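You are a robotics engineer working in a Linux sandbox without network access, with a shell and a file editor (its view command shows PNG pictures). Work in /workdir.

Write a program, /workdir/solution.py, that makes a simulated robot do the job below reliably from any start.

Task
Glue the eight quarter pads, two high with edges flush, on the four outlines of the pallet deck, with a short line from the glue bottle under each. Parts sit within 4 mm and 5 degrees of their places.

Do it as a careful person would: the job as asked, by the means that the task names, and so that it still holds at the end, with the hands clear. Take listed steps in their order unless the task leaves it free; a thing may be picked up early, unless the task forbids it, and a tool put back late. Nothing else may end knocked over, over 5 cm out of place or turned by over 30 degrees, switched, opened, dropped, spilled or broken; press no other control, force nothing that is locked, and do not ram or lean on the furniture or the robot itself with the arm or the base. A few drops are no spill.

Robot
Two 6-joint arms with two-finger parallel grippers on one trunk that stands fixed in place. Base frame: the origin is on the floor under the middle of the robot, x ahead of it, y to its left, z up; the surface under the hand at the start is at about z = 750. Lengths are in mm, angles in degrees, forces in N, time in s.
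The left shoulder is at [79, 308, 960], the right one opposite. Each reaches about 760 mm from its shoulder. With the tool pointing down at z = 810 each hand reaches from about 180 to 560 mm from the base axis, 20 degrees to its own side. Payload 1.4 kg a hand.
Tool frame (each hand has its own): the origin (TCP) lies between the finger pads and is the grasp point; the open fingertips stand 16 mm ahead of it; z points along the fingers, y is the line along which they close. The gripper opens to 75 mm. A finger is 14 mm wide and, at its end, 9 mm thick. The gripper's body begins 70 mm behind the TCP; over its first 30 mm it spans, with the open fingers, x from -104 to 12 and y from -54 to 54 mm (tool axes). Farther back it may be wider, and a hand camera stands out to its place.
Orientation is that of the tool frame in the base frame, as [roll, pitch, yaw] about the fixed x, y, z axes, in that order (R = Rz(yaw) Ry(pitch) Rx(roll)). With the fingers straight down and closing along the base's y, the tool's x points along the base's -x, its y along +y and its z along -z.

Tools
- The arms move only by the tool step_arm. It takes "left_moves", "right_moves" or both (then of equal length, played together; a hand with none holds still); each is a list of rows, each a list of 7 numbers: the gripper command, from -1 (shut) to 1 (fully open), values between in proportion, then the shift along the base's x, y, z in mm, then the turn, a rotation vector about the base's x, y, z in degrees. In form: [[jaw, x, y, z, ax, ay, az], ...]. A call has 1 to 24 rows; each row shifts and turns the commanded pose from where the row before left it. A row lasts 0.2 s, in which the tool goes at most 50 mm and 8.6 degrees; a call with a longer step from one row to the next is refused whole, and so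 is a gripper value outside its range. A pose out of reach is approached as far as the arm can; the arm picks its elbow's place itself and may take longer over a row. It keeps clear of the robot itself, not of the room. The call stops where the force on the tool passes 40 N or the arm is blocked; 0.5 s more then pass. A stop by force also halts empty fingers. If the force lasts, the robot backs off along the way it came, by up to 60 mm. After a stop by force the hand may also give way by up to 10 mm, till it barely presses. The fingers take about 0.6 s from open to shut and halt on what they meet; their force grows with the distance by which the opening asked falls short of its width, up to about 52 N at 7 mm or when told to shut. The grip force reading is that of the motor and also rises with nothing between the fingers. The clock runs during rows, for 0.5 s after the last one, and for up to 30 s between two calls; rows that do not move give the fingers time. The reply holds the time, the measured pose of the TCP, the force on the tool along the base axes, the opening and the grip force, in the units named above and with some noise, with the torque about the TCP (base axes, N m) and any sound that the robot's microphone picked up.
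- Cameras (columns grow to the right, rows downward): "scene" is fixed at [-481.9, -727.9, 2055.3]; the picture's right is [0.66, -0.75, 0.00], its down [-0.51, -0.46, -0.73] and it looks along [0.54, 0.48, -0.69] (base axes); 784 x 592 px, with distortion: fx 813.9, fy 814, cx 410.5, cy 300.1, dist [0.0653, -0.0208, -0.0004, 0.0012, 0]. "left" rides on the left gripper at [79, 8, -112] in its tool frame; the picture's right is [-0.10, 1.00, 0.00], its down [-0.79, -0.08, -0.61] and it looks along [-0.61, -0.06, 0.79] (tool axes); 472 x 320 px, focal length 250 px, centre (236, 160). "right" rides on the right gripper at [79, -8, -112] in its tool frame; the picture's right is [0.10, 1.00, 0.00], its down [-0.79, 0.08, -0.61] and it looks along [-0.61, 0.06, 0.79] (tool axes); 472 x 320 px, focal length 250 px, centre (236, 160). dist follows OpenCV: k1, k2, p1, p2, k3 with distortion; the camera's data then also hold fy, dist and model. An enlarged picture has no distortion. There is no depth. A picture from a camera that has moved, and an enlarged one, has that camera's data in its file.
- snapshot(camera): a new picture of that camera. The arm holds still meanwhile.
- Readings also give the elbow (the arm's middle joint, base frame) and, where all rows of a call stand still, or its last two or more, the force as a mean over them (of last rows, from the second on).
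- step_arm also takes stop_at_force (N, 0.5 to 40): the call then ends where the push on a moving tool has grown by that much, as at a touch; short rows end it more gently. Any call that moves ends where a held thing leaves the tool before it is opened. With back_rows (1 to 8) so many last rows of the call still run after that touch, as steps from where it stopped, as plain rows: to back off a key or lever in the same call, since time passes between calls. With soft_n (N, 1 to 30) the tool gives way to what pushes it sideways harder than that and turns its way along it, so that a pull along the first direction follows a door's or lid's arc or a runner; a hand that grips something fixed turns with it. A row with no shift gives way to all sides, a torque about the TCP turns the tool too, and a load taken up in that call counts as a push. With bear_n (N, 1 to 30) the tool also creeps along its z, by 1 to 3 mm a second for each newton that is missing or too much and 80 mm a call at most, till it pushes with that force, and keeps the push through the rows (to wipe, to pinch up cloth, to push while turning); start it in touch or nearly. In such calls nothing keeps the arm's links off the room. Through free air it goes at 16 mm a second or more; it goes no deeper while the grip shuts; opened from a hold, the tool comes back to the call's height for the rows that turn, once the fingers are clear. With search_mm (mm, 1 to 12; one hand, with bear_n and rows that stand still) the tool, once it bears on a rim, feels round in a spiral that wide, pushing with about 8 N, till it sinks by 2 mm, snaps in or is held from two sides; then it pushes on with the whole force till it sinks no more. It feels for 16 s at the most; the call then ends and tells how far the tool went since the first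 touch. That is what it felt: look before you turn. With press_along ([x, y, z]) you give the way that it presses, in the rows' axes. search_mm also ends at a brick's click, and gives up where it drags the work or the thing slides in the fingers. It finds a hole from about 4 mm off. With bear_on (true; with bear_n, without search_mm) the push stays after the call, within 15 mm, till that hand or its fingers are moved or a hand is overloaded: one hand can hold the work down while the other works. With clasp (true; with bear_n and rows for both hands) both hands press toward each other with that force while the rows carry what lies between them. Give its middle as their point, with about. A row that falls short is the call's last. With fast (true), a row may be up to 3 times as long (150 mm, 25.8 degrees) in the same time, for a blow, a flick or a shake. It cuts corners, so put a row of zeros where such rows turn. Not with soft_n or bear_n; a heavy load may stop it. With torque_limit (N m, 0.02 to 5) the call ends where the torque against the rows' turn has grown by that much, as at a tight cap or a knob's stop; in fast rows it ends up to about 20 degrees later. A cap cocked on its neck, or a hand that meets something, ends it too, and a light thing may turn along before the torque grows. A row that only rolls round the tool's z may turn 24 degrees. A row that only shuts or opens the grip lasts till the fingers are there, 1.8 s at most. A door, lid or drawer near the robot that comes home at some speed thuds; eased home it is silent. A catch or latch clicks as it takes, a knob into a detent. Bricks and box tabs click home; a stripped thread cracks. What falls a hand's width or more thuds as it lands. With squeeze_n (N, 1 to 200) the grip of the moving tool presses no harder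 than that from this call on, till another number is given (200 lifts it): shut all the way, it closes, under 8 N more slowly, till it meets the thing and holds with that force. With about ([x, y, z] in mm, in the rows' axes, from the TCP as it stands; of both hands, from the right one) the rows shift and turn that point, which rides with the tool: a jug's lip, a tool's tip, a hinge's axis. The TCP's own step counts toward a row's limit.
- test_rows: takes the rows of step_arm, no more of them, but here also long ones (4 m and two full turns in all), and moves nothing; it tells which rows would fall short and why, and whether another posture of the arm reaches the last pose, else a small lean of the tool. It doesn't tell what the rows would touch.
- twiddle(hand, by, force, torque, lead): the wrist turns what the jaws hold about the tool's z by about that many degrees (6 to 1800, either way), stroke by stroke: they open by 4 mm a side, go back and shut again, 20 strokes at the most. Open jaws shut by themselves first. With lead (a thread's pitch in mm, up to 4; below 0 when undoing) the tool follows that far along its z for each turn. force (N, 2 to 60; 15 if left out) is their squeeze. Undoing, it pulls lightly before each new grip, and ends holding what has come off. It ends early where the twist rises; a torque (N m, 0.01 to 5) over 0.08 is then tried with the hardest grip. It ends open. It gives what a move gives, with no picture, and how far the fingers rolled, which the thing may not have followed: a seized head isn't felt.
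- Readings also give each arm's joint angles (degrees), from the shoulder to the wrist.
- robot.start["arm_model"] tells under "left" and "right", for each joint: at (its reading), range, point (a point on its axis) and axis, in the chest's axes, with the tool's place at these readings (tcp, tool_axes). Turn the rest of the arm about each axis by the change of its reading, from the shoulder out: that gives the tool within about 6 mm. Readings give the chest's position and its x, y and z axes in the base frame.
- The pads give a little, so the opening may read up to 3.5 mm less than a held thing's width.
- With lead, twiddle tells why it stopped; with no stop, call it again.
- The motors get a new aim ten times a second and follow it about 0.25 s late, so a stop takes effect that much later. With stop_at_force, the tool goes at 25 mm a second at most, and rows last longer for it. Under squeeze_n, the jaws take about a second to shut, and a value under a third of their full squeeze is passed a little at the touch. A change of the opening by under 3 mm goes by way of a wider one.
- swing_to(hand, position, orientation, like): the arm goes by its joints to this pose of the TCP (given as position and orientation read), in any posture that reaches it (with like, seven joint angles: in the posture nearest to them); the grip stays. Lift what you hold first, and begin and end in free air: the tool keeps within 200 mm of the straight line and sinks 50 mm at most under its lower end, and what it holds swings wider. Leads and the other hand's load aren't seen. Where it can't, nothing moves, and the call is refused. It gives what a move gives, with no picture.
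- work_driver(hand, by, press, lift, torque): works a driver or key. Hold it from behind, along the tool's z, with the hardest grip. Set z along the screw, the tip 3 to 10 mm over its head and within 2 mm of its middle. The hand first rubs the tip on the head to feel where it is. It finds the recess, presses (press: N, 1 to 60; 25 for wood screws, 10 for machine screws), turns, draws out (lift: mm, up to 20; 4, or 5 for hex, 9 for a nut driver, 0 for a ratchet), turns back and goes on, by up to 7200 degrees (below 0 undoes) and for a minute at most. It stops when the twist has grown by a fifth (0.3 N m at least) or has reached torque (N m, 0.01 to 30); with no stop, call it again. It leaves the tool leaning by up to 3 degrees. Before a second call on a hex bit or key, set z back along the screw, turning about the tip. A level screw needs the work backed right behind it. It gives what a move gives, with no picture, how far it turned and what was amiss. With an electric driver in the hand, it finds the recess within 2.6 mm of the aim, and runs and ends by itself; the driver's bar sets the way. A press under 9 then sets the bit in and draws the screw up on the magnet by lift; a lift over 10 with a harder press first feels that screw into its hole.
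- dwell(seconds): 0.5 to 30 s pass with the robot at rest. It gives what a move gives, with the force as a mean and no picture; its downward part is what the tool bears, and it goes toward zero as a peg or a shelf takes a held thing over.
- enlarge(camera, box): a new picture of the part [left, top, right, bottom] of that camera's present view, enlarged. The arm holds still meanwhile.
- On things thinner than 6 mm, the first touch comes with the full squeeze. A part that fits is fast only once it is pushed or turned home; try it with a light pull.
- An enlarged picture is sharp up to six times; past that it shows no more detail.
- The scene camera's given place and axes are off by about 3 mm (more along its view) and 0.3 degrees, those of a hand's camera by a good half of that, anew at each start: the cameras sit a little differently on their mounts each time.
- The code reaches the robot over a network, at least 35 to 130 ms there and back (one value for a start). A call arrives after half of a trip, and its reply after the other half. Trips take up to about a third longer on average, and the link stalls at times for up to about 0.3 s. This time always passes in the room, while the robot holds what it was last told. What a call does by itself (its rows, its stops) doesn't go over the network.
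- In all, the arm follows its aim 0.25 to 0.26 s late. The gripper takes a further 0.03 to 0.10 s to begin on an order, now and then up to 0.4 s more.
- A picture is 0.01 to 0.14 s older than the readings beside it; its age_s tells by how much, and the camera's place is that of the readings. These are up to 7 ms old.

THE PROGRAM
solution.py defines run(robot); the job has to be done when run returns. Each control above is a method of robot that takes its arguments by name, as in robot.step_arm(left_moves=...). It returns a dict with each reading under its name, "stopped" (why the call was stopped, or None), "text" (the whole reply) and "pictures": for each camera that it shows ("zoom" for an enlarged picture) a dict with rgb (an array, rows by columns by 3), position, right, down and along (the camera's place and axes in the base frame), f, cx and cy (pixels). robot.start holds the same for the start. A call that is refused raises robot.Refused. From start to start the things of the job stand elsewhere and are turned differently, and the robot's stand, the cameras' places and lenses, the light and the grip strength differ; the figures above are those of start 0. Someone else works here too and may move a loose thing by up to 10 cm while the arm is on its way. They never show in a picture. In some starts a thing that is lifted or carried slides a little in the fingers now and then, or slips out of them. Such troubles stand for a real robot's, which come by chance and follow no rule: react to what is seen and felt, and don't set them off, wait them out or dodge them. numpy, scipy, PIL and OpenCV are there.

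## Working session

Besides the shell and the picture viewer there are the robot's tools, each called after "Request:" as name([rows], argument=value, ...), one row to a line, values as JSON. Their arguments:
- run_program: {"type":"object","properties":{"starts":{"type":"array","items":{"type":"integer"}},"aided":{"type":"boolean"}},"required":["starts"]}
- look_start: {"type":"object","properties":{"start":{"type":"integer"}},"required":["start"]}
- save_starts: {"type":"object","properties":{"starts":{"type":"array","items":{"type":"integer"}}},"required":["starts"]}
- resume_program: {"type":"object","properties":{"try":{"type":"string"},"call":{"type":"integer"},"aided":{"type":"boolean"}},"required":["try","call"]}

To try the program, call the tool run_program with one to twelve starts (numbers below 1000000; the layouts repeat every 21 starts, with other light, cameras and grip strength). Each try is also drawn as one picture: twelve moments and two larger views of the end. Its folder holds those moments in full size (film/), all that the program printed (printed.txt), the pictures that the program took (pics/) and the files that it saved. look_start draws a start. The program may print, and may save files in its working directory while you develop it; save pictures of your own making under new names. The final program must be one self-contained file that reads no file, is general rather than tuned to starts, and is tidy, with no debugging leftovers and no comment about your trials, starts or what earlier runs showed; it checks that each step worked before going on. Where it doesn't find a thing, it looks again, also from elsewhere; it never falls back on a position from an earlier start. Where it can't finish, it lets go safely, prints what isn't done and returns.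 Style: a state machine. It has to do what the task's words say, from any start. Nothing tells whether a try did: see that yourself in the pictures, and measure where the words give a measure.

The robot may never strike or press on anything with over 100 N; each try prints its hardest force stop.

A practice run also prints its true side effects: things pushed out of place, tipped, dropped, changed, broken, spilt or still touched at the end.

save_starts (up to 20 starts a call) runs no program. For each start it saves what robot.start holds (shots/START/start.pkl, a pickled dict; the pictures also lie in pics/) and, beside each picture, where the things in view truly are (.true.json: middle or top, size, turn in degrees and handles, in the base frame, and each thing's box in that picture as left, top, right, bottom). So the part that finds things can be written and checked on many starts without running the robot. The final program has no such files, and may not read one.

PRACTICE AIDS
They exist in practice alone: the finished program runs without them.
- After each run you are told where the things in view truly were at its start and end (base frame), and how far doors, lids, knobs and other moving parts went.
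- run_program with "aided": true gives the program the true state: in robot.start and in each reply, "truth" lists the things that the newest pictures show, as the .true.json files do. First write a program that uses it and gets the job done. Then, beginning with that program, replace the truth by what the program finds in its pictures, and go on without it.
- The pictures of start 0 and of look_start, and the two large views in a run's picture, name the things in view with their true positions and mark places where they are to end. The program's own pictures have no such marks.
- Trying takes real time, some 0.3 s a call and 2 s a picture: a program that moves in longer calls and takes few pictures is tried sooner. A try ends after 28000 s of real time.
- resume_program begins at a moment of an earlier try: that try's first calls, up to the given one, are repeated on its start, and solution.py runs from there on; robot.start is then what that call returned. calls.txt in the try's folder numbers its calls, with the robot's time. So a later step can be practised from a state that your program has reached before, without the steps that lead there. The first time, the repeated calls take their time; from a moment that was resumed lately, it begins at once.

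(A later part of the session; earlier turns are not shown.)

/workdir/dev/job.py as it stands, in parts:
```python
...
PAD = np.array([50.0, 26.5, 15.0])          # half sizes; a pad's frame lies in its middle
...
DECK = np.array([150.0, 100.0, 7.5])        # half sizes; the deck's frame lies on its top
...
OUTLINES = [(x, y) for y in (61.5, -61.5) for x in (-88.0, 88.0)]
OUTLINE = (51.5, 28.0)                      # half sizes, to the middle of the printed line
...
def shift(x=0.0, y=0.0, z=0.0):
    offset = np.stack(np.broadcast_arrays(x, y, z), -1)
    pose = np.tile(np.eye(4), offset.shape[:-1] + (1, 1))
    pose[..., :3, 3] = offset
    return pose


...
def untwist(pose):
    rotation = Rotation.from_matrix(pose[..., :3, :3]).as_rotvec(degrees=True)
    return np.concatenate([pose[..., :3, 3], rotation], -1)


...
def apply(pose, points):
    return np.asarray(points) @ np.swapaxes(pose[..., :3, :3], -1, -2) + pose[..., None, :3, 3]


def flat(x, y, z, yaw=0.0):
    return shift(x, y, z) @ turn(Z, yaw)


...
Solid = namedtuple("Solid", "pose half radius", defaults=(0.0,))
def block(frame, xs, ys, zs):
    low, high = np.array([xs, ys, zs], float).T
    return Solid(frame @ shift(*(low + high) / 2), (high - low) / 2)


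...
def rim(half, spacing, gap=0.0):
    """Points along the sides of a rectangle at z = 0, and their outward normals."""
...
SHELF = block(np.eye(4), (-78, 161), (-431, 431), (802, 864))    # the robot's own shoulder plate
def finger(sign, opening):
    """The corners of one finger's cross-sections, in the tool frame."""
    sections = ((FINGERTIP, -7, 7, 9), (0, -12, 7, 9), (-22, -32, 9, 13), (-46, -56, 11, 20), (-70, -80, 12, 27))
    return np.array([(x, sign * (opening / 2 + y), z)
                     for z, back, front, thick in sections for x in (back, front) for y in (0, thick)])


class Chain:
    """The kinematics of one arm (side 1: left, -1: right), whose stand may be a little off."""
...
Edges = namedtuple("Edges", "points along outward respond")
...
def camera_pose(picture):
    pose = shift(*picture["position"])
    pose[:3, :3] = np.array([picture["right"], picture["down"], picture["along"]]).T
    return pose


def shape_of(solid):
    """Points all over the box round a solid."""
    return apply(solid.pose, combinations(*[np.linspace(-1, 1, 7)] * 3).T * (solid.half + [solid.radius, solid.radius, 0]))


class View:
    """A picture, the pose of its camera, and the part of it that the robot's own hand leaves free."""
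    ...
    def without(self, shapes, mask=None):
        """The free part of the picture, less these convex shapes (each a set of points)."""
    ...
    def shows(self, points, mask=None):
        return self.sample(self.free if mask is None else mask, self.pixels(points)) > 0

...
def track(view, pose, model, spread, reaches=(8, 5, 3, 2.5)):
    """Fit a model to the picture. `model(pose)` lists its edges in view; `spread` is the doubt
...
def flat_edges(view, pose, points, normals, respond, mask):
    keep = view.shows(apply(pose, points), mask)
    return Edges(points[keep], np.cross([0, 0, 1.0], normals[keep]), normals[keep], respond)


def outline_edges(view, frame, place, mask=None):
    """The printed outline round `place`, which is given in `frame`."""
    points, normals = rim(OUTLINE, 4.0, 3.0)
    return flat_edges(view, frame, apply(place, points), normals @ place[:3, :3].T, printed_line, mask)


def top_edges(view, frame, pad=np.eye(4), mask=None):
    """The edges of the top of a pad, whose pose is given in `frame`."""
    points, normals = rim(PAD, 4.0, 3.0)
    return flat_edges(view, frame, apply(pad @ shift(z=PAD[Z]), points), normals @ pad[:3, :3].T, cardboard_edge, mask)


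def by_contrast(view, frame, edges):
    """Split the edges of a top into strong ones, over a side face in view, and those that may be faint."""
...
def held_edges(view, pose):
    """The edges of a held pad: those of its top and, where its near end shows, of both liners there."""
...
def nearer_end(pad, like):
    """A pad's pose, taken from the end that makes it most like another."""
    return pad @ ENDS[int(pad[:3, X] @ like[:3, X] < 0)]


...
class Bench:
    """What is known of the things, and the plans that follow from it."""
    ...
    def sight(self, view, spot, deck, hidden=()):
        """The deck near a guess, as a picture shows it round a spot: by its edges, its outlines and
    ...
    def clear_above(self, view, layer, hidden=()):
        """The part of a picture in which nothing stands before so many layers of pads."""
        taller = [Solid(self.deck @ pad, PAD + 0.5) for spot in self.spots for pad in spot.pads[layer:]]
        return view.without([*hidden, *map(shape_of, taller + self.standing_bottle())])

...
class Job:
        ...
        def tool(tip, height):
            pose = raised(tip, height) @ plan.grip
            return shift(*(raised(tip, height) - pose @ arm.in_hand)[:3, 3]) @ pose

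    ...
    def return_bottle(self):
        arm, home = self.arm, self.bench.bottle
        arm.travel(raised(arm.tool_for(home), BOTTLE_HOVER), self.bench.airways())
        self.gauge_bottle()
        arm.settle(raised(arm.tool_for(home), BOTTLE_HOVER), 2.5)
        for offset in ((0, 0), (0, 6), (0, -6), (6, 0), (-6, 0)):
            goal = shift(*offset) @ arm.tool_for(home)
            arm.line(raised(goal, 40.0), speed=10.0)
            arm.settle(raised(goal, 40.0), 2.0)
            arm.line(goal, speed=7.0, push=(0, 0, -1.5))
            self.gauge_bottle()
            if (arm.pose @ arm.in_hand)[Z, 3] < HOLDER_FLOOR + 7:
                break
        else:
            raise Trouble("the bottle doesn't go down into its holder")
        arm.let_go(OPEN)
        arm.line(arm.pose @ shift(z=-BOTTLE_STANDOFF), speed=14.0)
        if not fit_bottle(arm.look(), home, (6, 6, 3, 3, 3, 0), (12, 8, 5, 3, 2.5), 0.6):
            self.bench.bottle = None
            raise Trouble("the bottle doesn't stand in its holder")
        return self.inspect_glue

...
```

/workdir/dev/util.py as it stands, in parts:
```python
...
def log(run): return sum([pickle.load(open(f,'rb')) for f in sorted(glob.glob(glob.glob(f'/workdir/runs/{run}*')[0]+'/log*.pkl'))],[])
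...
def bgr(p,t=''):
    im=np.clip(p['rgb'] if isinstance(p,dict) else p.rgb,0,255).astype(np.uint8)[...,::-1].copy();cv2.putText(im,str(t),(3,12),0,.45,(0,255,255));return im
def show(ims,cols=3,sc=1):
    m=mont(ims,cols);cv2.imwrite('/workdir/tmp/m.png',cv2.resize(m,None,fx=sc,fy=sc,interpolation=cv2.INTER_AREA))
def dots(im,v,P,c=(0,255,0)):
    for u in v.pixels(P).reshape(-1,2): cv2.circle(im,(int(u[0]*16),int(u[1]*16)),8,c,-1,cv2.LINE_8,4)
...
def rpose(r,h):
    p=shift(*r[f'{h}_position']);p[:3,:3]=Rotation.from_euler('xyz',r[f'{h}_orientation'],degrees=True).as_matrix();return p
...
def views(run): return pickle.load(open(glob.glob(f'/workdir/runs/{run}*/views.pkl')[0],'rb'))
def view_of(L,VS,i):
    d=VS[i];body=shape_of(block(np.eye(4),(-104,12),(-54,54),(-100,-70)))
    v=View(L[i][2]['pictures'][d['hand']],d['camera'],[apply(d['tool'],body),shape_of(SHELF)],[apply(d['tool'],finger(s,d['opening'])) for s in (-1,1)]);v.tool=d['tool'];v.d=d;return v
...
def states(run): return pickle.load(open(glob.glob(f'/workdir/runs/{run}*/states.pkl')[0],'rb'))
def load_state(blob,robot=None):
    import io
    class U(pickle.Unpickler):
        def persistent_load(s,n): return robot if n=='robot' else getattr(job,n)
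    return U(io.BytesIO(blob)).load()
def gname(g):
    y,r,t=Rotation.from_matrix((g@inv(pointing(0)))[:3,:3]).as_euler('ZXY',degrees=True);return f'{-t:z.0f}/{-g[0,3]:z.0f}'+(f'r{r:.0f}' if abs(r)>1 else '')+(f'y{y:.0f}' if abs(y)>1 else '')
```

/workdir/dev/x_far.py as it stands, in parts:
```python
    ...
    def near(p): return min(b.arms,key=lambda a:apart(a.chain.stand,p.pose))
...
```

```bash
cd /workdir/dev; cat > t22.py <<'E'
from util import *
for run in sys.argv[1:]:
    L=log(run);S=L[0][2]
    for h in ('left','right'):
        A=[];B=[];last=S;Rr=[];J=[]
        c=Chain(1 if h=='left' else -1)
        for i,(n,k,r) in enumerate(L):
            if n=='snapshot' and k['camera']==h:
                a=rpose(last,h);b=camera_pose(r['pictures'][h])
                A.append(np.c_[np.eye(3),a[:3,:3]]);B.append(b[:3,3]-a[:3,3])
                J.append(np.array(last[f'{h}_joint angles'])[[0,1,3,4,5,6]] if len(last[f'{h}_joint angles'])==7 else 0)
                Rr.append(a)
            if f'{h}_position' in r: last=r
        A=np.vstack(A);B=np.concatenate(B);x=np.linalg.lstsq(A,B,rcond=None)[0];res=(B-A@x).reshape(-1,3)
        print(run,h,x,res.std(0),np.abs(res).max(0), 'start',camera_pose(S['pictures'][h])[:3,3]-rpose(S,h)[:3,3]-x[:3]-rpose(S,h)[:3,:3]@x[3:])
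E
python t22.py 027_start40 027_start34 027_start23 027_start22; python - <<'E'
import sys;sys.path.insert(0,'/workdir/dev')
from util import *
L=log('027_start40')
for i in (130,131,132,133): print(L[i][0],{k:v for k,v in L[i][2].items() if k not in('pictures','truth','text')})
E
```

```text
027_start40 left [   0.79    0.36   -0.59   78.99    7.74 -112.36] [0.16 0.15 0.15] [0.36 0.42 0.41] start [-0.09  0.04  0.13]
027_start40 right [  -0.19    0.74    0.23   78.93   -7.73 -112.41] [0.2  0.15 0.18] [0.49 0.48 0.47] start [0.11 0.17 0.22]
027_start34 left [  -0.7    -0.67   -0.64   78.96    7.72 -112.38] [0.17 0.18 0.18] [0.41 0.52 0.54] start [0.3  0.07 0.13]
027_start34 right [   0.47   -0.73    0.06   78.87   -7.72 -112.62] [0.18 0.19 0.16] [0.56 0.64 0.39] start [-0.11  0.04  0.06]
027_start23 left [   0.88   -0.25   -0.45   79.05    7.74 -112.28] [0.16 0.17 0.15] [0.43 0.44 0.53] start [-0.01  0.05 -0.04]
027_start23 right [   0.32    0.67    0.27   78.95   -7.71 -112.36] [0.14 0.19 0.16] [0.33 0.45 0.45] start [ 0.2   0.06 -0.14]
027_start22 left [   0.26    0.84   -0.54   78.97    7.74 -112.31] [0.18 0.18 0.16] [0.49 0.54 0.51] start [-0.04  0.12  0.13]
027_start22 right [  -0.62    0.45    0.19   78.89   -7.71 -112.49] [0.17 0.18 0.19] [0.44 0.71 0.48] start [-0.04  0.11 -0.18]
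step_arm {'stopped': None, 'time_s': 249.4, 'left_position': [482.1, 206.9, 798.5], 'left_orientation': [176.0, 9.0, 88.7], 'left_force': [-0.4, -0.3, 0.3], 'left_moment': [-0.02, 0.05, 0.0], 'left_gripper_width': 52.1, 'left_grip_force': 30.7, 'left_joint angles': [15.0, 41.0, 0.0, 90.2, 42.7, 82.3, -75.6], 'left_elbow': [247.1, 249.0, 1157.3], 'right_position': [185.1, -519.4, 1018.9], 'right_orientation': [-178.9, 20.4, 120.5], 'right_force': [0.4, 0.2, 0.1], 'right_moment': [0.01, 0.03, -0.01], 'right_gripper_width': 74.9, 'right_grip_force': 0.1, 'right_joint angles': [-59.5, -12.9, 0.0, 107.1, 65.4, 91.1, 0.0], 'right_elbow': [39.4, -264.6, 1214.8], "left joints allow a turn about the tool's z of": [40.0, -200.0], 'chest position': [-0.0, 0.1, 959.9], 'chest axes': [[1.0, 0.0, 0.0], [0.0, 1.0, 0.0], [0.0, 0.0, 1.0]]}
step_arm {'stopped': None, 'time_s': 250.4, 'left_position': [480.3, 207.0, 798.3], 'left_orientation': [176.5, 8.9, 88.7], 'left_force': [-1.7, 0.3, 0.1], 'left_moment': [-0.03, 0.0, 0.0], 'left_gripper_width': 52.1, 'left_grip_force': 30.7, 'left_joint angles': [15.1, 41.0, 0.0, 90.2, 43.2, 82.2, -75.6], 'left_elbow': [247.1, 249.0, 1157.3], 'right_position': [185.1, -519.4, 1018.9], 'right_orientation': [-178.9, 20.4, 120.5], 'right_force': [-0.5, 0.3, 0.1], 'right_moment': [-0.02, 0.03, -0.01], 'right_gripper_width': 74.9, 'right_grip_force': 0.0, 'right_joint angles': [-59.5, -12.9, 0.0, 107.1, 65.4, 91.1, 0.0], 'right_elbow': [39.4, -264.6, 1214.8], "left joints allow a turn about the tool's z of": [40.0, -200.0], 'chest position': [-0.0, 0.1, 959.9], 'chest axes': [[1.0, 0.0, 0.0], [0.0, 1.0, 0.0], [0.0, 0.0, 1.0]]}
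step_arm {'stopped': None, 'time_s': 251.4, 'left_position': [480.3, 207.4, 798.4], 'left_orientation': [176.5, 8.9, 88.7], 'left_force': [0.2, -0.9, -1.3], 'left_moment': [-0.04, -0.04, 0.02], 'left_gripper_width': 52.1, 'left_grip_force': 30.9, 'left_joint angles': [15.0, 41.0, 0.0, 90.2, 43.2, 82.2, -75.6], 'left_elbow': [247.1, 249.0, 1157.3], 'right_position': [185.1, -519.4, 1018.9], 'right_orientation': [-178.9, 20.4, 120.5], 'right_force': [-0.4, -0.2, 0.0], 'right_moment': [0.01, 0.03, -0.03], 'right_gripper_width': 74.9, 'right_grip_force': 0.1, 'right_joint angles': [-59.5, -12.9, 0.0, 107.1, 65.4, 91.1, 0.0], 'right_elbow': [39.4, -264.6, 1214.8], "left joints allow a turn about the tool's z of": [40.0, -200.0], 'chest position': [-0.0, 0.1, 959.9], 'chest axes': [[1.0, 0.0, 0.0], [0.0, 1.0, 0.0], [0.0, 0.0, 1.0]]}
step_arm {'stopped': None, 'time_s': 252.3, 'left_position': [478.6, 207.4, 798.9], 'left_orientation': [177.0, 8.8, 88.8], 'left_force': [-1.0, -0.1, 0.1], 'left_moment': [-0.03, -0.08, 0.02], 'left_gripper_width': 52.1, 'left_grip_force': 30.4, 'left_joint angles': [15.1, 41.0, 0.0, 90.1, 43.8, 82.2, -75.6], 'left_elbow': [247.1, 249.0, 1157.3], 'right_position': [185.1, -519.4, 1018.9], 'right_orientation': [-178.9, 20.4, 120.5], 'right_force': [0.8, -0.7, 0.7], 'right_moment': [0.0, 0.04, 0.01], 'right_gripper_width': 74.9, 'right_grip_force': 0.0, 'right_joint angles': [-59.5, -12.9, 0.0, 107.1, 65.4, 91.1, 0.0], 'right_elbow': [39.4, -264.6, 1214.8], "left joints allow a turn about the tool's z of": [40.0, -200.0], 'chest position': [-0.0, 0.1, 959.9], 'chest axes': [[1.0, 0.0, 0.0], [0.0, 1.0, 0.0], [0.0, 0.0, 1.0]]}
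```

```bash
cd /workdir/dev; cat > t23.py <<'E'
from util import *
# per snapshot during a lay: believed pad pose (deck frame by sight) vs truth
run,a,b=sys.argv[1],int(sys.argv[2]),int(sys.argv[3])
L=log(run);VS=views(run);tr=open(glob.glob(f'/workdir/runs/{run}*/trace.txt')[0]).read().split('\n')
for l in tr:
    if '#' in l and a<=int(l.split('#')[1].split()[0])<=b: print(l[:170])
ims=[]
for i in range(a,b+1):
    n,k,r=L[i]
    if n=='snapshot':
        v=view_of(L,VS,i);d=VS[i]
        T=[(x['centre'],x['yaw'],x['tilt']) for x in r['truth'] if 'quarter' in x['name'] and norm(np.array(x['centre'][:2])-v.tool[:2,3])<45]
        D=[(x['centre'],x['yaw']) for x in r['truth'] if 'deck' in x['name']]
        print(i,T,D,d['opening'])
        im=cv2.resize(bgr(v,i),None,fx=1,fy=1)
        if d['in_hand'] is not None: dots(im,v,apply(v.tool@d['in_hand'],held_edges(v,v.tool@d['in_hand']).points))
        ims.append(im)
show(ims[-6:],3)
E
python t23.py 027_start22 362 394
```

```text
 631.7 #363 == gauge_pad right
 631.7 #364   hand [-0.69  0.72 -1.79 -0.09  0.37 -0.05] 52.1 (76, 92)
 631.7 #364 == lay right
 634.6 #366   sight [-1.   0.1 -0.1 -0.   0.1  0.1] 44 47 err [ 0.76  2.52 49.94 -0.22  0.05 -0.17]
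 636.8 #368   sight [1.2 0.7 0.  0.  0.4 0.1] 54 60 err [ 3.41 -1.52 10.51 -0.51 -0.27  0.13]
 646.8 #379   sight [ 0.8 -0.9  0.5  0.1  0.5  0.2] 43 46 err [ 1.34 -0.64  1.55 -0.02  1.15 -0.22]
 655.0 #388   sight [ 0.4 -1.4  0.4  0.1  0.6  0.3] 44 48 err [ 1.85  0.83  2.4   0.3   0.95 -0.1 ]
 668.2 #393 laid 1 [-1.85 -0.83 45.    0.    0.   -0.1 ]
 668.2 #393 == check_pad right
 668.2 #394   sight [2.6 0.7 0.4 0.  0.5 0. ] 70 77 err 
 668.2 #394 == pick left [495. 412.] t-0 b-0 r0 y-0 -> 2 2
364 [([569.0, -177.0, 819.0], 45.0, 1)] [([416.0, 121.0, 765.0], -90.0)] 52.1
366 [([477.0, 33.0, 788.0], -90.0, 0), ([475.0, 34.0, 868.0], 90.0, 0)] [([416.0, 121.0, 765.0], -90.0)] 52.1
368 [([477.0, 33.0, 788.0], -90.0, 0), ([479.0, 34.0, 829.0], 90.0, 1)] [([416.0, 121.0, 765.0], -90.0)] 52.1
379 [([477.0, 33.0, 788.0], -90.0, 0), ([478.0, 30.0, 820.0], 90.0, 1)] [([416.0, 121.0, 765.0], -90.0)] 52.1
388 [([477.0, 33.0, 788.0], -90.0, 0), ([476.0, 31.0, 821.0], 90.0, 0)] [([416.0, 121.0, 765.0], -90.0)] 52.1
394 [([477.0, 33.0, 788.0], -90.0, 0), ([476.0, 31.0, 818.0], 90.0, 0)] [([416.0, 121.0, 765.0], -90.0)] 68.2
```

View /workdir/tmp/m.png

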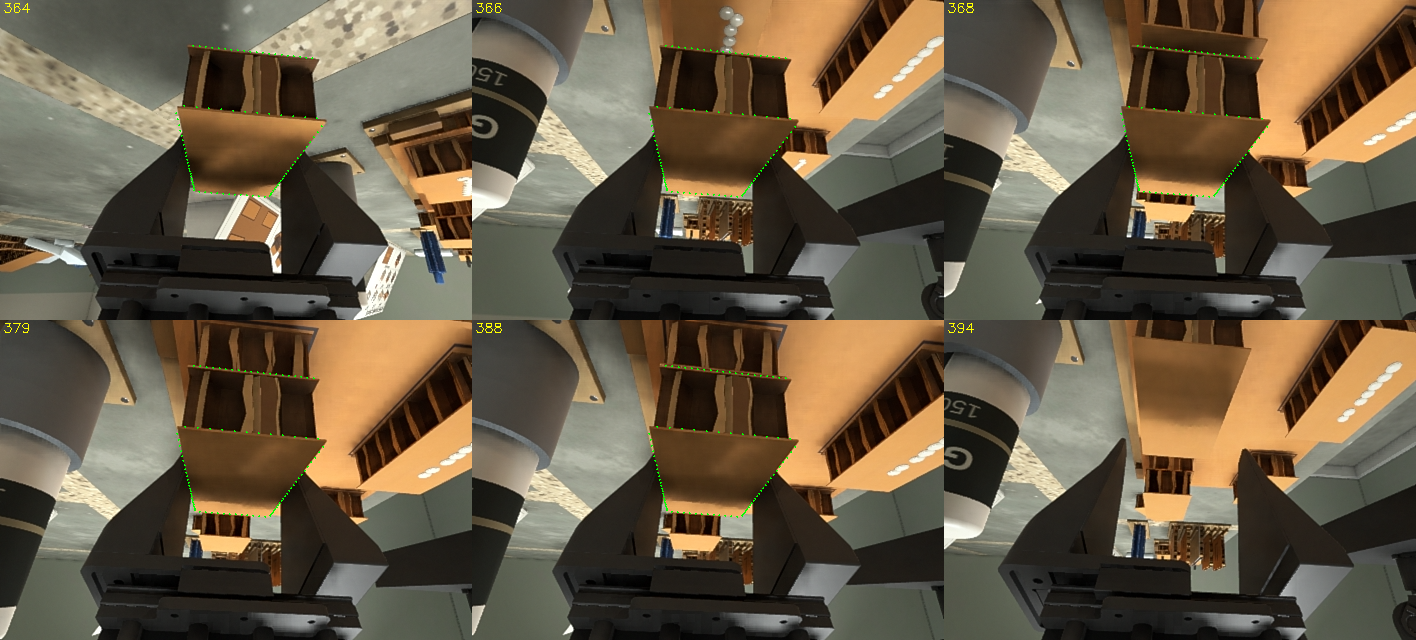

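```bash
cd /workdir/dev; cat > m_collect.py <<'E'
# collect the views of every lay of aided runs
from util import *
import os
os.makedirs('/workdir/tmp/lays',exist_ok=True)
for run in sys.argv[1:]:
    L=log(run);VS=views(run);ST=states(run);keys=sorted(ST);out=[];extra=[]
    def tr(i):
        t=L[i][2].get('truth',[]);return [flat(*x['centre'],x['yaw']) for x in t if 'quarter' in x['name']],[flat(*x['centre'][:2],773,x['yaw']) for x in t if 'deck' in x['name']]
    D=[(i,tr(i)[1][0]) for i in sorted(VS) if tr(i)[1]]
    def pack(i):
        p=L[i][2]['pictures'][VS[i]['hand']];p={k:v for k,v in p.items() if k in('rgb','f','cx','cy','fy','dist')}
        return dict(i=i,p=p,d=VS[i],pads=tr(i)[0],deck=([d for j,d in D if j<=i] or [D[0][1]])[-1])
    for n,k in enumerate(keys):
        name,blob=ST[k]
        if name=='lay' and n+1<len(keys):
            J=load_state(blob);b=J.bench
            idx=[i for i in sorted(VS) if k<=i<=keys[n+1]+1]
            out.append(dict(run=run,deck=b.deck,pads=[list(s.pads) for s in b.spots],bottle=b.bottle,spot=b.spots.index(J.task.spot),goal=J.task.goal,grip=J.task.grip,hand=J.arm.hand,in_hand=J.arm.in_hand,views=[pack(i) for i in idx]))
        if name=='inspect_glue' and n+1<len(keys):
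            extra+=[pack(i) for i in sorted(VS) if k<i<=keys[n+1] and VS[i]['holding'] is None and VS[i]['tool'][2,3]>870]
    pickle.dump((out,extra),open(f'/workdir/tmp/lays/{run}.pkl','wb'));print(run,len(out),len(extra))
E
python m_collect.py 027_start{22,23,26,29,32,34,35,36,37,40,41} 025_start{25,38,42}; du -sh ../tmp/lays; df -h /workdir | tail -1
```

```text
027_start22 8 7
027_start23 8 7
027_start26 8 8
027_start29 8 7
027_start32 8 8
027_start34 8 9
027_start35 8 9
027_start36 8 7
027_start37 8 8
027_start40 8 8
027_start41 8 8
285M	../tmp/lays
/dev/vda        252G  3.3G   78G   5% /Traceback (most recent call last):
  File "/workdir/dev/m_collect.py", line 9, in <module>
    D=[(i,tr(i)[1][0]) for i in sorted(VS) if tr(i)[1]]
                                              ~~^^^
  File "/workdir/dev/m_collect.py", line 8, in tr
    t=L[i][2].get('truth',[]);return [flat(*x['centre'],x['yaw']) for x in t if 'quarter' in x['name']],[flat(*x['centre'][:2],773,x['yaw']) for x in t if 'deck' in x['name']]
      ~^^^
IndexError: list index out of range
```

```bash
cd /workdir/dev; cat > m_lib.py <<'E'
from util import *
def load():
    L=[];E={}
    for f in sorted(glob.glob('/workdir/tmp/lays/*.pkl')):
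        a,b=pickle.load(open(f,'rb'));L+=a;E[a[0]['run']]=b
    return L,E
def mk(w):
    d=w['d'];body=shape_of(block(np.eye(4),(-104,12),(-54,54),(-100,-70)))
    v=View(w['p'],d['camera'],[apply(d['tool'],body),shape_of(SHELF)],[apply(d['tool'],finger(s,d['opening'])) for s in (-1,1)]);v.tool=d['tool'];return v
class _A: holding=None
def bench_of(l,pads=None):
    b=Bench(l['deck'],[_A()]);b.bottle=l['bottle']
    for s,p in zip(b.spots,pads or l['pads']): s.pads=list(p)
    return b
def true_pad(w,near):
    "true pose in the deck's frame of the pad nearest to a deck-frame pose"
    c=[inv(w['deck'])@p for p in w['pads']];c=[p for p in c if norm(p[:3,3]-near[:3,3])<14]
    return nearer_end(min(c,key=lambda p:norm(p[:3,3]-near[:3,3])),near) if c else None
def true_pads(L):
    "run -> spot -> layer -> mean true pose in the deck's frame"
    T={}
    for l in L:
        for w in l['views']:
            for p in w['pads']:
                q=inv(w['deck'])@p
                for k,(x,y) in enumerate(OUTLINES):
                    for n in (0,1):
                        if n<len(w['d']['pads'][k]) and norm(q[:3,3]-[x,y,15+30*n])<6: T.setdefault((l['run'],k,n),[]).append(q[:2,3])
    return {k:np.mean(v,0) for k,v in T.items()}
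def stats(name,d):
    d=np.array(d);r=norm(d[:,:2],axis=1)
    print(f'{name:24s} n{len(d)} mean',d.mean(0),'rms',np.sqrt((d**2).mean(0)),'top',np.sort(r)[-5:].round(1))
E
cat > m1.py <<'E'
from m_lib import *
L,E=load();T=true_pads(L)
def evaluate(name,chain=True,truemap=False,show_=False):
    res={}
    for l in L:
        pads=l['pads']
        if truemap: pads=[[shift(*T[l['run'],k,n]-p[:2,3])@p for n,p in enumerate(ps)] for k,ps in enumerate(pads)]
        b=bench_of(l,pads);spot=b.spots[l['spot']];deck=b.deck;layer=len(spot.pads)
        vs=[w for w in l['views'][1:] if w['d']['holding']=='pad']
        for n,w in enumerate(vs):
            v=mk(w);held=v.tool@l['in_hand']
            seen=b.sight(v,spot,deck,[shape_of(Solid(held,PAD+1))])
            if seen is None: print('none',l['run'],w['i']);continue
            if chain or n==0: deck=seen
            m=inv(seen)@held;t=true_pad(w,m)
            if t is None: continue
            e=untwist(inv(t)@m)[[0,1,2,5]];e[1]*=(1 if l['hand']=='left' else -1)
            res.setdefault((layer,'last' if n==len(vs)-1 else min(n,2)),[]).append(e)
            if show_ and n==len(vs)-1 and norm(e[:2])>1.8: print(l['run'],w['i'],l['spot'],layer,l['hand'],gname(l['grip']),e)
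    for k in sorted(res,key=str): stats(f'{name} {k}',res[k])
if __name__=='__main__':
    evaluate('base',show_=True);evaluate('truemap',truemap=True);evaluate('nochain',chain=False)
E
time python m1.py
```

```text
027_start22 388 1 1 right 28/0 [ 3.85  0.67 -0.6  -0.1 ]
027_start32 403 1 1 right 20/0 [ 1.97  0.16 -0.97  0.21]
027_start35 397 1 1 right 35/0 [ 2.47 -0.12 -0.68  0.07]
027_start36 230 1 0 left 35/12 [-1.89  0.27  0.79 -0.02]
027_start37 609 3 1 right 0/0 [ 1.46 -1.15 -1.33  0.1 ]
027_start40 406 1 1 right 35/0 [ 1.86  1.   -0.8  -0.15]
027_start41 487 3 1 right 20/0 [ 2.59 -0.65 -1.96 -0.04]
base (0, 'last')         n44 mean [ 0.25  0.12 -0.22 -0.01] rms [0.67 0.43 0.57 0.28] top [1.3 1.3 1.3 1.5 1.9]
base (0, 0)              n44 mean [ 0.29  0.15 -0.45 -0.04] rms [0.53 0.53 0.68 0.23] top [1.1 1.1 1.1 1.2 1.6]
base (0, 1)              n44 mean [ 0.28  0.14 -0.4  -0.03] rms [0.58 0.38 0.6  0.31] top [1.1 1.2 1.2 1.3 1.7]
base (0, 2)              n56 mean [ 0.28  0.06 -0.38 -0.01] rms [0.61 0.36 0.66 0.29] top [1.1 1.1 1.2 1.3 1.7]
base (1, 'last')         n44 mean [ 0.63 -0.01 -0.66 -0.12] rms [1.17 0.47 0.94 0.3 ] top [2.  2.1 2.5 2.7 3.9]
base (1, 0)              n44 mean [ 0.19  0.1  -0.83 -0.02] rms [1.12 0.53 1.06 0.31] top [1.9 1.9 2.3 2.8 3.8]
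base (1, 1)              n44 mean [ 0.48  0.07 -0.7  -0.18] rms [1.02 0.49 0.99 0.36] top [1.9 2.4 2.4 2.6 2.6]
base (1, 2)              n74 mean [ 0.4   0.02 -0.52 -0.13] rms [1.09 0.48 0.8  0.29] top [2.2 2.5 3.  3.3 4.3]
truemap (0, 'last')      n44 mean [ 0.25  0.12 -0.2  -0.01] rms [0.67 0.43 0.58 0.28] top [1.2 1.3 1.3 1.5 2. ]
truemap (0, 0)           n44 mean [ 0.25  0.16 -0.42 -0.05] rms [0.5  0.51 0.67 0.22] top [1.  1.1 1.2 1.2 1.4]
truemap (0, 1)           n44 mean [ 0.27  0.15 -0.39 -0.02] rms [0.58 0.38 0.6  0.3 ] top [1.1 1.2 1.3 1.3 1.7]
truemap (0, 2)           n56 mean [ 0.28  0.06 -0.37 -0.01] rms [0.61 0.37 0.68 0.29] top [1.1 1.2 1.2 1.3 1.7]
truemap (1, 'last')      n44 mean [ 0.52 -0.   -0.53 -0.12] rms [0.95 0.45 0.84 0.31] top [1.6 1.8 1.9 2.2 2.5]
truemap (1, 0)           n44 mean [-0.01  0.07 -0.69 -0.06] rms [0.95 0.5  0.95 0.34] top [1.5 1.6 1.8 2.8 3.8]
truemap (1, 1)           n44 mean [ 0.28  0.05 -0.57 -0.18] rms [0.73 0.44 0.84 0.37] top [1.3 1.5 1.5 1.9 2.4]
truemap (1, 2)           n74 mean [ 0.35 -0.01 -0.47 -0.13] rms [0.91 0.46 0.79 0.3 ] top [2.  2.  2.1 2.6 2.9]
nochain (0, 'last')      n44 mean [ 0.26  0.11 -0.22 -0.01] rms [0.65 0.43 0.54 0.28] top [1.3 1.3 1.3 1.5 1.5]
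nochain (0, 0)           n44 mean [ 0.29  0.15 -0.45 -0.04] rms [0.53 0.53 0.68 0.23] top [1.1 1.1 1.1 1.2 1.6]
nochain (0, 1)           n44 mean [ 0.28  0.14 -0.4  -0.03] rms [0.58 0.38 0.6  0.31] top [1.1 1.2 1.2 1.3 1.7]
nochain (0, 2)           n56 mean [ 0.28  0.04 -0.36 -0.01] rms [0.61 0.37 0.65 0.29] top [1.1 1.1 1.2 1.3 1.7]
nochain (1, 'last')      n44 mean [ 0.28  0.   -0.66 -0.1 ] rms [1.01 0.43 0.93 0.27] top [1.7 1.7 1.8 1.9 3.3]
nochain (1, 0)           n44 mean [ 0.19  0.1  -0.83 -0.02] rms [1.12 0.53 1.06 0.31] top [1.9 1.9 2.3 2.8 3.8]
nochain (1, 1)           n44 mean [ 0.48  0.07 -0.7  -0.18] rms [1.02 0.49 0.99 0.36] top [1.9 2.4 2.4 2.6 2.6]
nochain (1, 2)           n74 mean [ 0.07  0.03 -0.53 -0.11] rms [0.95 0.46 0.82 0.26] top [2.  2.1 2.1 3.1 3.4]
real	1m55.249s
user	1m54.691s
sys	0m0.659s
```

```bash
cd /workdir/dev; cat > m2.py <<'E'
from m_lib import *
L,E=load();T=true_pads(L)
# cache views and masks
C=[]
for l in L:
    b=bench_of(l);spot=b.spots[l['spot']];S=[]
    for w in [w for w in l['views'][1:] if w['d']['holding']=='pad']:
        v=mk(w);held=v.tool@l['in_hand'];t=true_pad(w,inv(b.deck)@held)
        v.masks=[np.packbits(b.clear_above(v,n,[shape_of(Solid(held,PAD+1))])) for n in range(3)]
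        v.rgb8=w['p']['rgb'];v.rgb=v.frame=v.free=v.beyond_body=None
        S.append((v,held,t,w['i']))
    C.append((l,b,spot,S))
def sight(b,view,spot,deck,pads,o):
    view.rgb=view.rgb8.astype(np.float32);masks=[np.unpackbits(m).reshape(320,472) for m in view.masks]
    def low(e,by): return e._replace(points=e.points-[0,0,by])
    def model(frame):
        groups = by_contrast(view, frame, flat_edges(view, frame, apply(local, points), normals, None, masks[0]))
        groups[0]=low(groups[0],o.get('deck',0))
        for other,ps in zip(b.spots,pads):
            groups.append(outline_edges(view, frame, local @ other.place, masks[0]))
            if ps:
                edges = top_edges(view, frame, local @ ps[-1], masks[len(ps)])
                groups.append(low(by_contrast(view, frame, edges)[0],o.get('pad',0)))
        return groups
    local, (points, normals) = inv(spot.place), rim(DECK, 5.0, 5.0)
    fit = track(view, deck @ spot.place, model, o.get('spread',(2.0, 2.0, 1.2, 0.25, 0.25, 0.4)), (8, 5, 3, 2, 2))
    view.rgb=None
    return fit.pose @ local,fit
def evaluate(name,f=sight,chain=True,truemap=False,show_=False,**o):
    res={}
    for l,b,spot,S in C:
        pads=l['pads']
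        if truemap: pads=[[shift(*T[l['run'],k,n]-p[:2,3])@p for n,p in enumerate(ps)] for k,ps in enumerate(pads)]
        deck=b.deck;layer=len(spot.pads)
        for n,(v,held,t,i) in enumerate(S):
            if not chain and 0<n<len(S)-1: continue
            seen,fit=f(b,v,spot,deck,pads,o)
            if chain or (n==0 and chain is not None): deck=seen
            m=inv(seen)@held
            if t is None: continue
            e=untwist(inv(t)@m)[[0,1,2,5]];e[1]*=(1 if l['hand']=='left' else -1)
            if n in (0,len(S)-1): res.setdefault((layer,'last' if n else 0),[]).append(e)
            if show_ and n==len(S)-1 and norm(e[:2])>1.6: print(l['run'],i,l['spot'],layer,l['hand'],gname(l['grip']),e,fit.found,fit.shown)
    for k in sorted(res,key=str): stats(f'{name} {k}',res[k])
if __name__=='__main__':
    evaluate('p1.2',truemap=True,pad=1.2);evaluate('p.6',truemap=True,pad=.6);evaluate('p1.2 d1.2',truemap=True,pad=1.2,deck=1.2);evaluate('p.6 d.6',truemap=True,pad=.6,deck=.6)
    evaluate('p1.2 nc',truemap=True,pad=1.2,chain=False)
E
time python m2.py
```

```text
p1.2 (0, 'last')         n44 mean [ 0.4  -0.02 -0.73  0.01] rms [0.71 0.44 0.98 0.27] top [1.3 1.4 1.4 1.5 2.2]
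p1.2 (0, 0)              n44 mean [ 0.31  0.06 -0.8  -0.06] rms [0.53 0.44 1.04 0.25] top [1.  1.  1.1 1.1 1.2]
p1.2 (1, 'last')         n44 mean [ 0.44 -0.08 -1.5  -0.1 ] rms [0.95 0.53 1.64 0.29] top [1.9 2.  2.1 2.4 2.5]
p1.2 (1, 0)              n44 mean [-0.07  0.03 -1.43 -0.06] rms [0.97 0.45 1.59 0.32] top [1.7 1.8 1.8 2.9 3.8]
p.6 (0, 'last')          n44 mean [ 0.32  0.05 -0.46  0.  ] rms [0.67 0.41 0.72 0.27] top [1.2 1.3 1.3 1.3 1.8]
p.6 (0, 0)               n44 mean [ 0.28  0.11 -0.6  -0.05] rms [0.52 0.46 0.83 0.24] top [1.  1.  1.1 1.1 1.2]
p.6 (1, 'last')          n44 mean [ 0.44 -0.06 -1.02 -0.12] rms [0.91 0.45 1.21 0.3 ] top [1.7 1.7 1.8 2.1 2.4]
p.6 (1, 0)               n44 mean [-0.06  0.04 -1.05 -0.06] rms [0.96 0.45 1.25 0.33] top [1.5 1.6 1.7 2.8 3.8]
p1.2 d1.2 (0, 'last')    n44 mean [ 0.06 -0.01 -0.7   0.01] rms [0.6  0.45 0.97 0.28] top [1.3 1.3 1.4 1.5 1.6]
p1.2 d1.2 (0, 0)         n44 mean [ 0.29  0.06 -0.78 -0.06] rms [0.51 0.44 1.04 0.25] top [1.  1.  1.  1.1 1.1]
p1.2 d1.2 (1, 'last')    n44 mean [ 0.42 -0.08 -1.5  -0.11] rms [0.91 0.53 1.64 0.29] top [1.9 2.  2.  2.1 2.4]
p1.2 d1.2 (1, 0)         n44 mean [-0.07  0.03 -1.43 -0.06] rms [0.97 0.45 1.59 0.32] top [1.7 1.8 1.8 2.9 3.8]
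p.6 d.6 (0, 'last')      n44 mean [ 0.15  0.06 -0.45  0.  ] rms [0.58 0.41 0.73 0.27] top [1.1 1.2 1.2 1.3 1.4]
p.6 d.6 (0, 0)           n44 mean [ 0.27  0.1  -0.6  -0.05] rms [0.5  0.45 0.83 0.23] top [1.  1.  1.  1.1 1.1]
p.6 d.6 (1, 'last')      n44 mean [ 0.43 -0.06 -1.02 -0.12] rms [0.89 0.45 1.21 0.3 ] top [1.7 1.7 1.8 1.9 2.4]
p.6 d.6 (1, 0)           n44 mean [-0.06  0.04 -1.05 -0.06] rms [0.96 0.45 1.25 0.33] top [1.5 1.6 1.7 2.8 3.8]
p1.2 nc (0, 'last')      n44 mean [ 0.4  -0.01 -0.67 -0.  ] rms [0.71 0.42 0.92 0.28] top [1.3 1.4 1.5 1.5 2.2]
p1.2 nc (0, 0)           n44 mean [ 0.31  0.06 -0.8  -0.06] rms [0.53 0.44 1.04 0.25] top [1.  1.  1.1 1.1 1.2]
p1.2 nc (1, 'last')      n44 mean [ 0.22 -0.07 -1.46 -0.1 ] rms [1.04 0.46 1.59 0.28] top [1.8 1.9 2.  2.  3.3]
p1.2 nc (1, 0)           n44 mean [-0.07  0.03 -1.43 -0.06] rms [0.97 0.45 1.59 0.32] top [1.7 1.8 1.8 2.9 3.8]
real	2m8.436s
user	2m7.912s
sys	0m0.550s
```

```bash
cd /workdir/dev; cat > m3.py <<'E'
from m2 import *
ims=[];rows=[]
for l,b,spot,S in C:
    if not spot.pads: continue
    pads=[[shift(*T[l['run'],k,n]-p[:2,3])@p for n,p in enumerate(ps)] for k,ps in enumerate(l['pads'])]
    deck=b.deck;r=[]
    for n in (0,len(S)-1):
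        v,held,t,i=S[n]
        seen,fit=sight(b,v,spot,deck,pads,dict(pad=.6,deck=.6));deck=seen
        e=untwist(inv(t)@inv(seen)@held)[0];k=untwist(inv(t)@inv(b.deck)@held)[0]
        sd=np.sqrt(np.diag(inv(fit.information)))
        toward=np.sign(apply(inv(b.deck@spot.place),[v.eye])[0,0])
        r+=[e*toward,k*toward,sd[0]]
        if abs(e)>1.55:
            v.rgb=v.rgb8;im=bgr(v,f'{l["run"][-2:]} {i} {gname(l["grip"])} e{e*toward:.1f}');v.rgb=None
            masks=[np.unpackbits(m).reshape(320,472) for m in v.masks];v.free=masks[0]
            P,N=rim(DECK,5.,5.);dots(im,v,apply(seen,flat_edges(v,seen,P,N,None,masks[0]).points),(255,0,0))
            for s,ps in zip(b.spots,pads):
                dots(im,v,apply(seen,outline_edges(v,seen,s.place,masks[0]).points),(255,255,0))
                if ps: dots(im,v,apply(seen,by_contrast(v,seen,top_edges(v,seen,ps[-1],masks[len(ps)]))[0].points))
            ims.append(im)
    print(l['run'][-2:],l['spot'],l['hand'][0],gname(l['grip']).ljust(6),np.round(r,1))
show(ims[:9],3)
E
time python m3.py
```

```text
22 0 l 0/0    [-0.7  1.6  0.3  0.1  1.7  0.5]
22 1 r 28/0   [-0.8  0.6  1.3  0.5  3.   1.6]
22 2 l 0/0    [ 0.1  1.5  0.2 -0.5  0.7  0.1]
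22 3 r 0/0    [ 0.4 -1.1  0.2  0.  -2.9  0.1]
23 0 l 35/0   [1.5 2.1 1.4 1.  1.7 2. ]
23 1 l 28/0   [1.2 1.4 1.  1.  1.  1.1]
23 2 l 10/12  [-0.5  0.8  0.3 -0.6 -0.2  0.2]
23 3 r 10/0   [-0.3  0.4  0.3  0.3  0.5  0.3]
26 0 l 0/0    [-0.9 -0.7  0.2 -0.7 -0.9  0.1]
26 1 l 35/24  [ 1.  -0.7  0.4  0.2 -1.1  0.8]
26 2 l 0/0    [ 0.3 -0.1  0.2  0.   0.4  0.2]
26 3 l 10/0   [-1.  -2.7  0.2 -1.  -2.3  1. ]
29 0 l -20/0  [-3.8 -2.8  1.3 -3.2 -2.3  2. ]
29 1 r -10/0  [ 0.  -0.   0.9 -1.7 -1.1  1.1]
29 2 l 0/0    [-0.2 -0.8  0.2 -1.4 -1.   0.2]
29 3 r 0/0    [ 1.1 -1.6  0.2  0.5 -2.2  0.1]
32 0 l 28/0   [1.2 1.8 0.6 0.2 1.6 0.6]
32 1 r 20/0   [1.3 3.4 0.5 1.5 3.5 0.5]
32 2 l 0/0    [ 0.2  1.4  0.2 -1.   0.7  0.1]
32 3 r 0/0    [ 0.  -0.1  0.2 -0.1  0.2  0.2]
34 1 r 28/0   [0.1 1.8 0.6 0.2 1.5 1.8]
34 2 l 0/0    [ 0.5  1.1  0.2 -0.4  0.4  0.1]
34 3 r 10/0   [ 0.3  0.7  0.3 -0.8 -0.2  1.5]
34 0 l 10/0   [-0.4  0.6  0.2 -0.3  1.1  0.1]
35 0 l 28/0   [-0.1  1.7  0.6  0.6  3.   0.3]
35 1 r 35/0   [ 0.1  1.7  1.4 -1.2  0.8  1.7]
35 2 l 0/0    [-0.5  1.4  0.1 -0.6  1.1  0.1]
35 3 r 0/0    [ 0.3 -0.3  0.3  0.5  0.1  0.2]
36 0 l 0/0    [-0.1  0.4  0.1 -0.8  0.6  0.1]
36 1 l 28/12  [-0.1 -0.8  0.4  0.8  0.9  0.8]
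36 2 l 0/0    [0.2 0.9 0.2 1.4 2.2 2. ]
36 3 l 0/0    [0.6 1.3 0.2 1.7 0.9 0.9]
37 0 l -10/0  [-2.8 -2.8  2.  -1.6 -1.6  2. ]
37 1 r -10/0  [-0.9 -0.7  0.9 -0.5 -1.2  0.5]
37 2 l 0/0    [-0.   0.4  0.2 -0.7  0.6  0.1]
37 3 r 0/0    [ 1.6  0.6  0.2  1.5 -0.6  0.1]
40 0 l 0/0    [-0.3  1.4  0.2 -0.2  2.3  0.1]
40 1 r 35/0   [-0.2  0.8  1.4 -0.7  0.1  0.7]
40 2 l 0/0    [-0.3  1.4  0.2 -0.4  1.6  0.1]
40 3 r 10/0   [0.4 1.  0.3 0.6 1.5 0.4]
41 0 l 0/0    [0.2 1.7 0.2 0.1 3.5 0.5]
41 1 l 10/0   [ 0.2  0.3  0.3 -0.   0.2  0.6]
41 2 l 0/0    [-0.2  1.7  0.2 -0.6  1.5  0.1]
41 3 r 20/0   [0.8 1.2 1.4 0.7 1.9 1.5]
real	0m11.663s
user	0m11.380s
sys	0m0.396s
```

View /workdir/tmp/m.png

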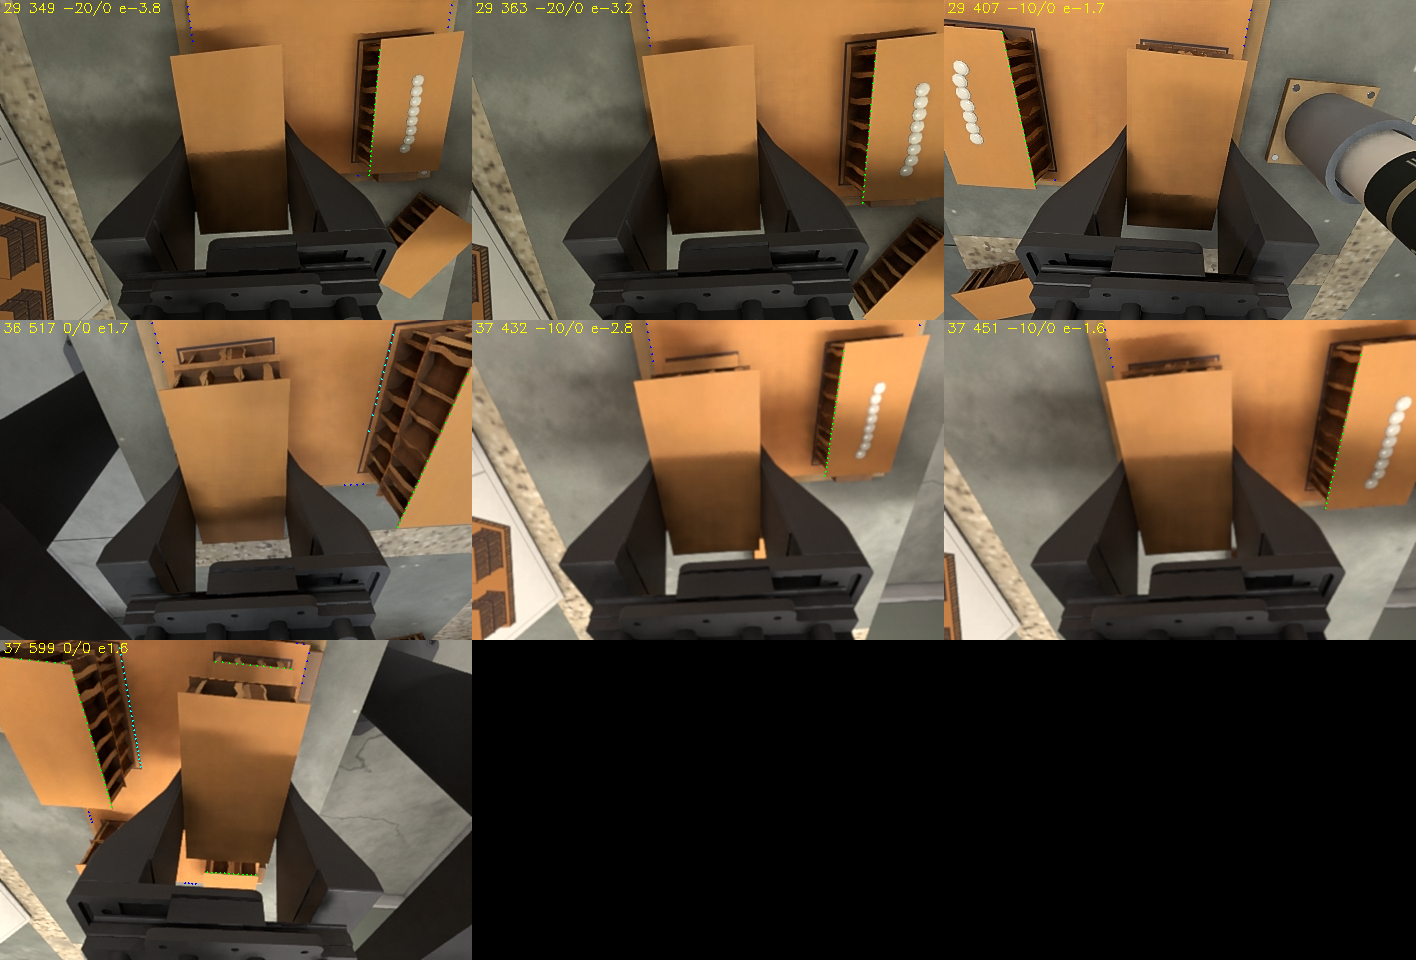

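```bash
cd /workdir/dev; cat > m4.py <<'E'
from m2 import *
def groups_of(b,view,spot,frame,pads,o,masks):
    def low(e,by): return e._replace(points=e.points-[0,0,by])
    local, (points, normals) = inv(spot.place), rim(DECK, 5.0, 5.0)
    groups = by_contrast(view, frame, flat_edges(view, frame, apply(local, points), normals, None, masks[0]))
    groups[0]=low(groups[0],o.get('deck',0.6))
    for other,ps in zip(b.spots,pads):
        if not ps or not o.get('foot'): groups.append(outline_edges(view, frame, local @ other.place, masks[0]))
        if ps:
            edges = top_edges(view, frame, local @ ps[-1], masks[len(ps)])
            groups.append(low(by_contrast(view, frame, edges)[0],o.get('pad',0.3)))
            if o.get('foot'):
                P,N=rim(np.add(OUTLINE,o['foot']),4.0,3.0);P=apply(local@other.place,P)
                keep=view.shows(apply(frame,P+o.get('out',4)*N),masks[0])&view.shows(apply(frame,P),masks[3])&(((apply(inv(frame),[view.eye])-P)*N).sum(1)>o.get('face',0))
                groups.append(Edges(P[keep],np.cross([0,0,1.],N[keep]),-N[keep],o.get('resp',cardboard_edge)))
    return groups
for l,b,spot,S in C:
    ws={w['i']:w for w in l['views']}
    for v,held,t,i in S: v.masks.append(np.packbits(mk(ws[i]).without([shape_of(Solid(held,PAD+1))])))
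def sight2(b,view,spot,deck,pads,o):
    view.rgb=view.rgb8.astype(np.float32);masks=[np.unpackbits(m).reshape(320,472) for m in view.masks]
    fit = track(view, deck @ spot.place, lambda f:groups_of(b,view,spot,f,pads,o,masks), o.get('spread',(2.0, 2.0, 1.2, 0.25, 0.25, 0.4)), o.get('reaches',(8, 5, 3, 2, 2)))
    view.rgb=None
    return fit.pose @ inv(spot.place),fit
if __name__=='__main__':
    evaluate('nofoot',sight2)
    evaluate('foot1',sight2,foot=1.0,show_=True);evaluate('foot1.5',sight2,foot=1.5);evaluate('foot.6',sight2,foot=.6)
E
time python m4.py
```

```text
nofoot (0, 'last')       n44 mean [ 0.12  0.09 -0.34 -0.  ] rms [0.59 0.42 0.62 0.28] top [1.1 1.2 1.3 1.3 1.5]
nofoot (0, 0)            n44 mean [ 0.29  0.12 -0.53 -0.05] rms [0.52 0.5  0.75 0.23] top [1.  1.  1.1 1.1 1.3]
nofoot (1, 'last')       n44 mean [ 0.55 -0.04 -0.89 -0.11] rms [1.06 0.48 1.12 0.28] top [1.6 1.9 2.  2.6 3.8]
nofoot (1, 0)            n44 mean [ 0.16  0.08 -1.   -0.02] rms [1.12 0.5  1.2  0.31] top [1.8 1.9 2.3 2.8 3.8]
027_start22 388 1 1 right 28/0 [ 3.51  0.37 -0.65  0.41] 63 72
027_start29 363 0 1 left -20/0 [-3.7   0.62 -1.42  0.12] 50 53
027_start32 403 1 1 right 20/0 [ 1.64  0.36 -1.2   0.16] 82 84
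027_start37 609 3 1 right 0/0 [ 1.45 -0.7  -2.15  0.5 ] 80 85
027_start40 406 1 1 right 35/0 [ 1.64  1.1  -0.8  -0.33] 51 68
027_start41 487 3 1 right 20/0 [ 5.67  2.5  -4.5   0.05] 57 64
foot1 (0, 'last')        n44 mean [ 0.13  0.12 -0.31 -0.  ] rms [0.58 0.43 0.61 0.27] top [1.1 1.1 1.3 1.4 1.5]
foot1 (0, 0)             n44 mean [ 0.27  0.12 -0.49 -0.06] rms [0.51 0.48 0.72 0.22] top [1.  1.  1.1 1.1 1.1]
foot1 (1, 'last')        n44 mean [ 0.55 -0.06 -1.09 -0.1 ] rms [1.33 0.62 1.46 0.3 ] top [1.7 2.  3.5 3.8 6.2]
foot1 (1, 0)             n44 mean [ 0.23  0.02 -0.97 -0.01] rms [1.04 0.53 1.22 0.3 ] top [1.8 1.8 1.9 2.3 3.7]
foot1.5 (0, 'last')      n44 mean [ 0.12  0.02 -0.32  0.  ] rms [0.59 0.5  0.69 0.27] top [1.  1.4 1.5 1.6 2. ]
foot1.5 (0, 0)           n44 mean [ 0.27  0.09 -0.53 -0.05] rms [0.5  0.47 0.74 0.23] top [1.  1.  1.  1.  1.1]
foot1.5 (1, 'last')      n44 mean [ 0.28  0.02 -0.92 -0.08] rms [1.15 0.57 1.25 0.25] top [1.8 2.  2.1 3.7 5. ]
foot1.5 (1, 0)           n44 mean [ 0.12  0.02 -0.95 -0.02] rms [1.02 0.49 1.16 0.3 ] top [1.6 1.8 1.9 2.2 3.8]
foot.6 (0, 'last')       n44 mean [ 0.14  0.15 -0.34  0.  ] rms [0.58 0.49 0.66 0.29] top [1.3 1.3 1.4 1.4 1.5]
foot.6 (0, 0)            n44 mean [ 0.27  0.16 -0.52 -0.05] rms [0.52 0.53 0.76 0.22] top [1.1 1.1 1.2 1.3 1.5]
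foot.6 (1, 'last')       n44 mean [ 0.84 -0.01 -1.26 -0.1 ] rms [1.49 0.83 1.7  0.33] top [2.  2.3 3.3 3.8 6.9]
foot.6 (1, 0)            n44 mean [ 0.31  0.07 -1.   -0.  ] rms [1.09 0.57 1.27 0.32] top [1.8 1.9 2.1 2.3 3.6]
real	2m36.277s
user	2m35.906s
sys	0m0.462s
```

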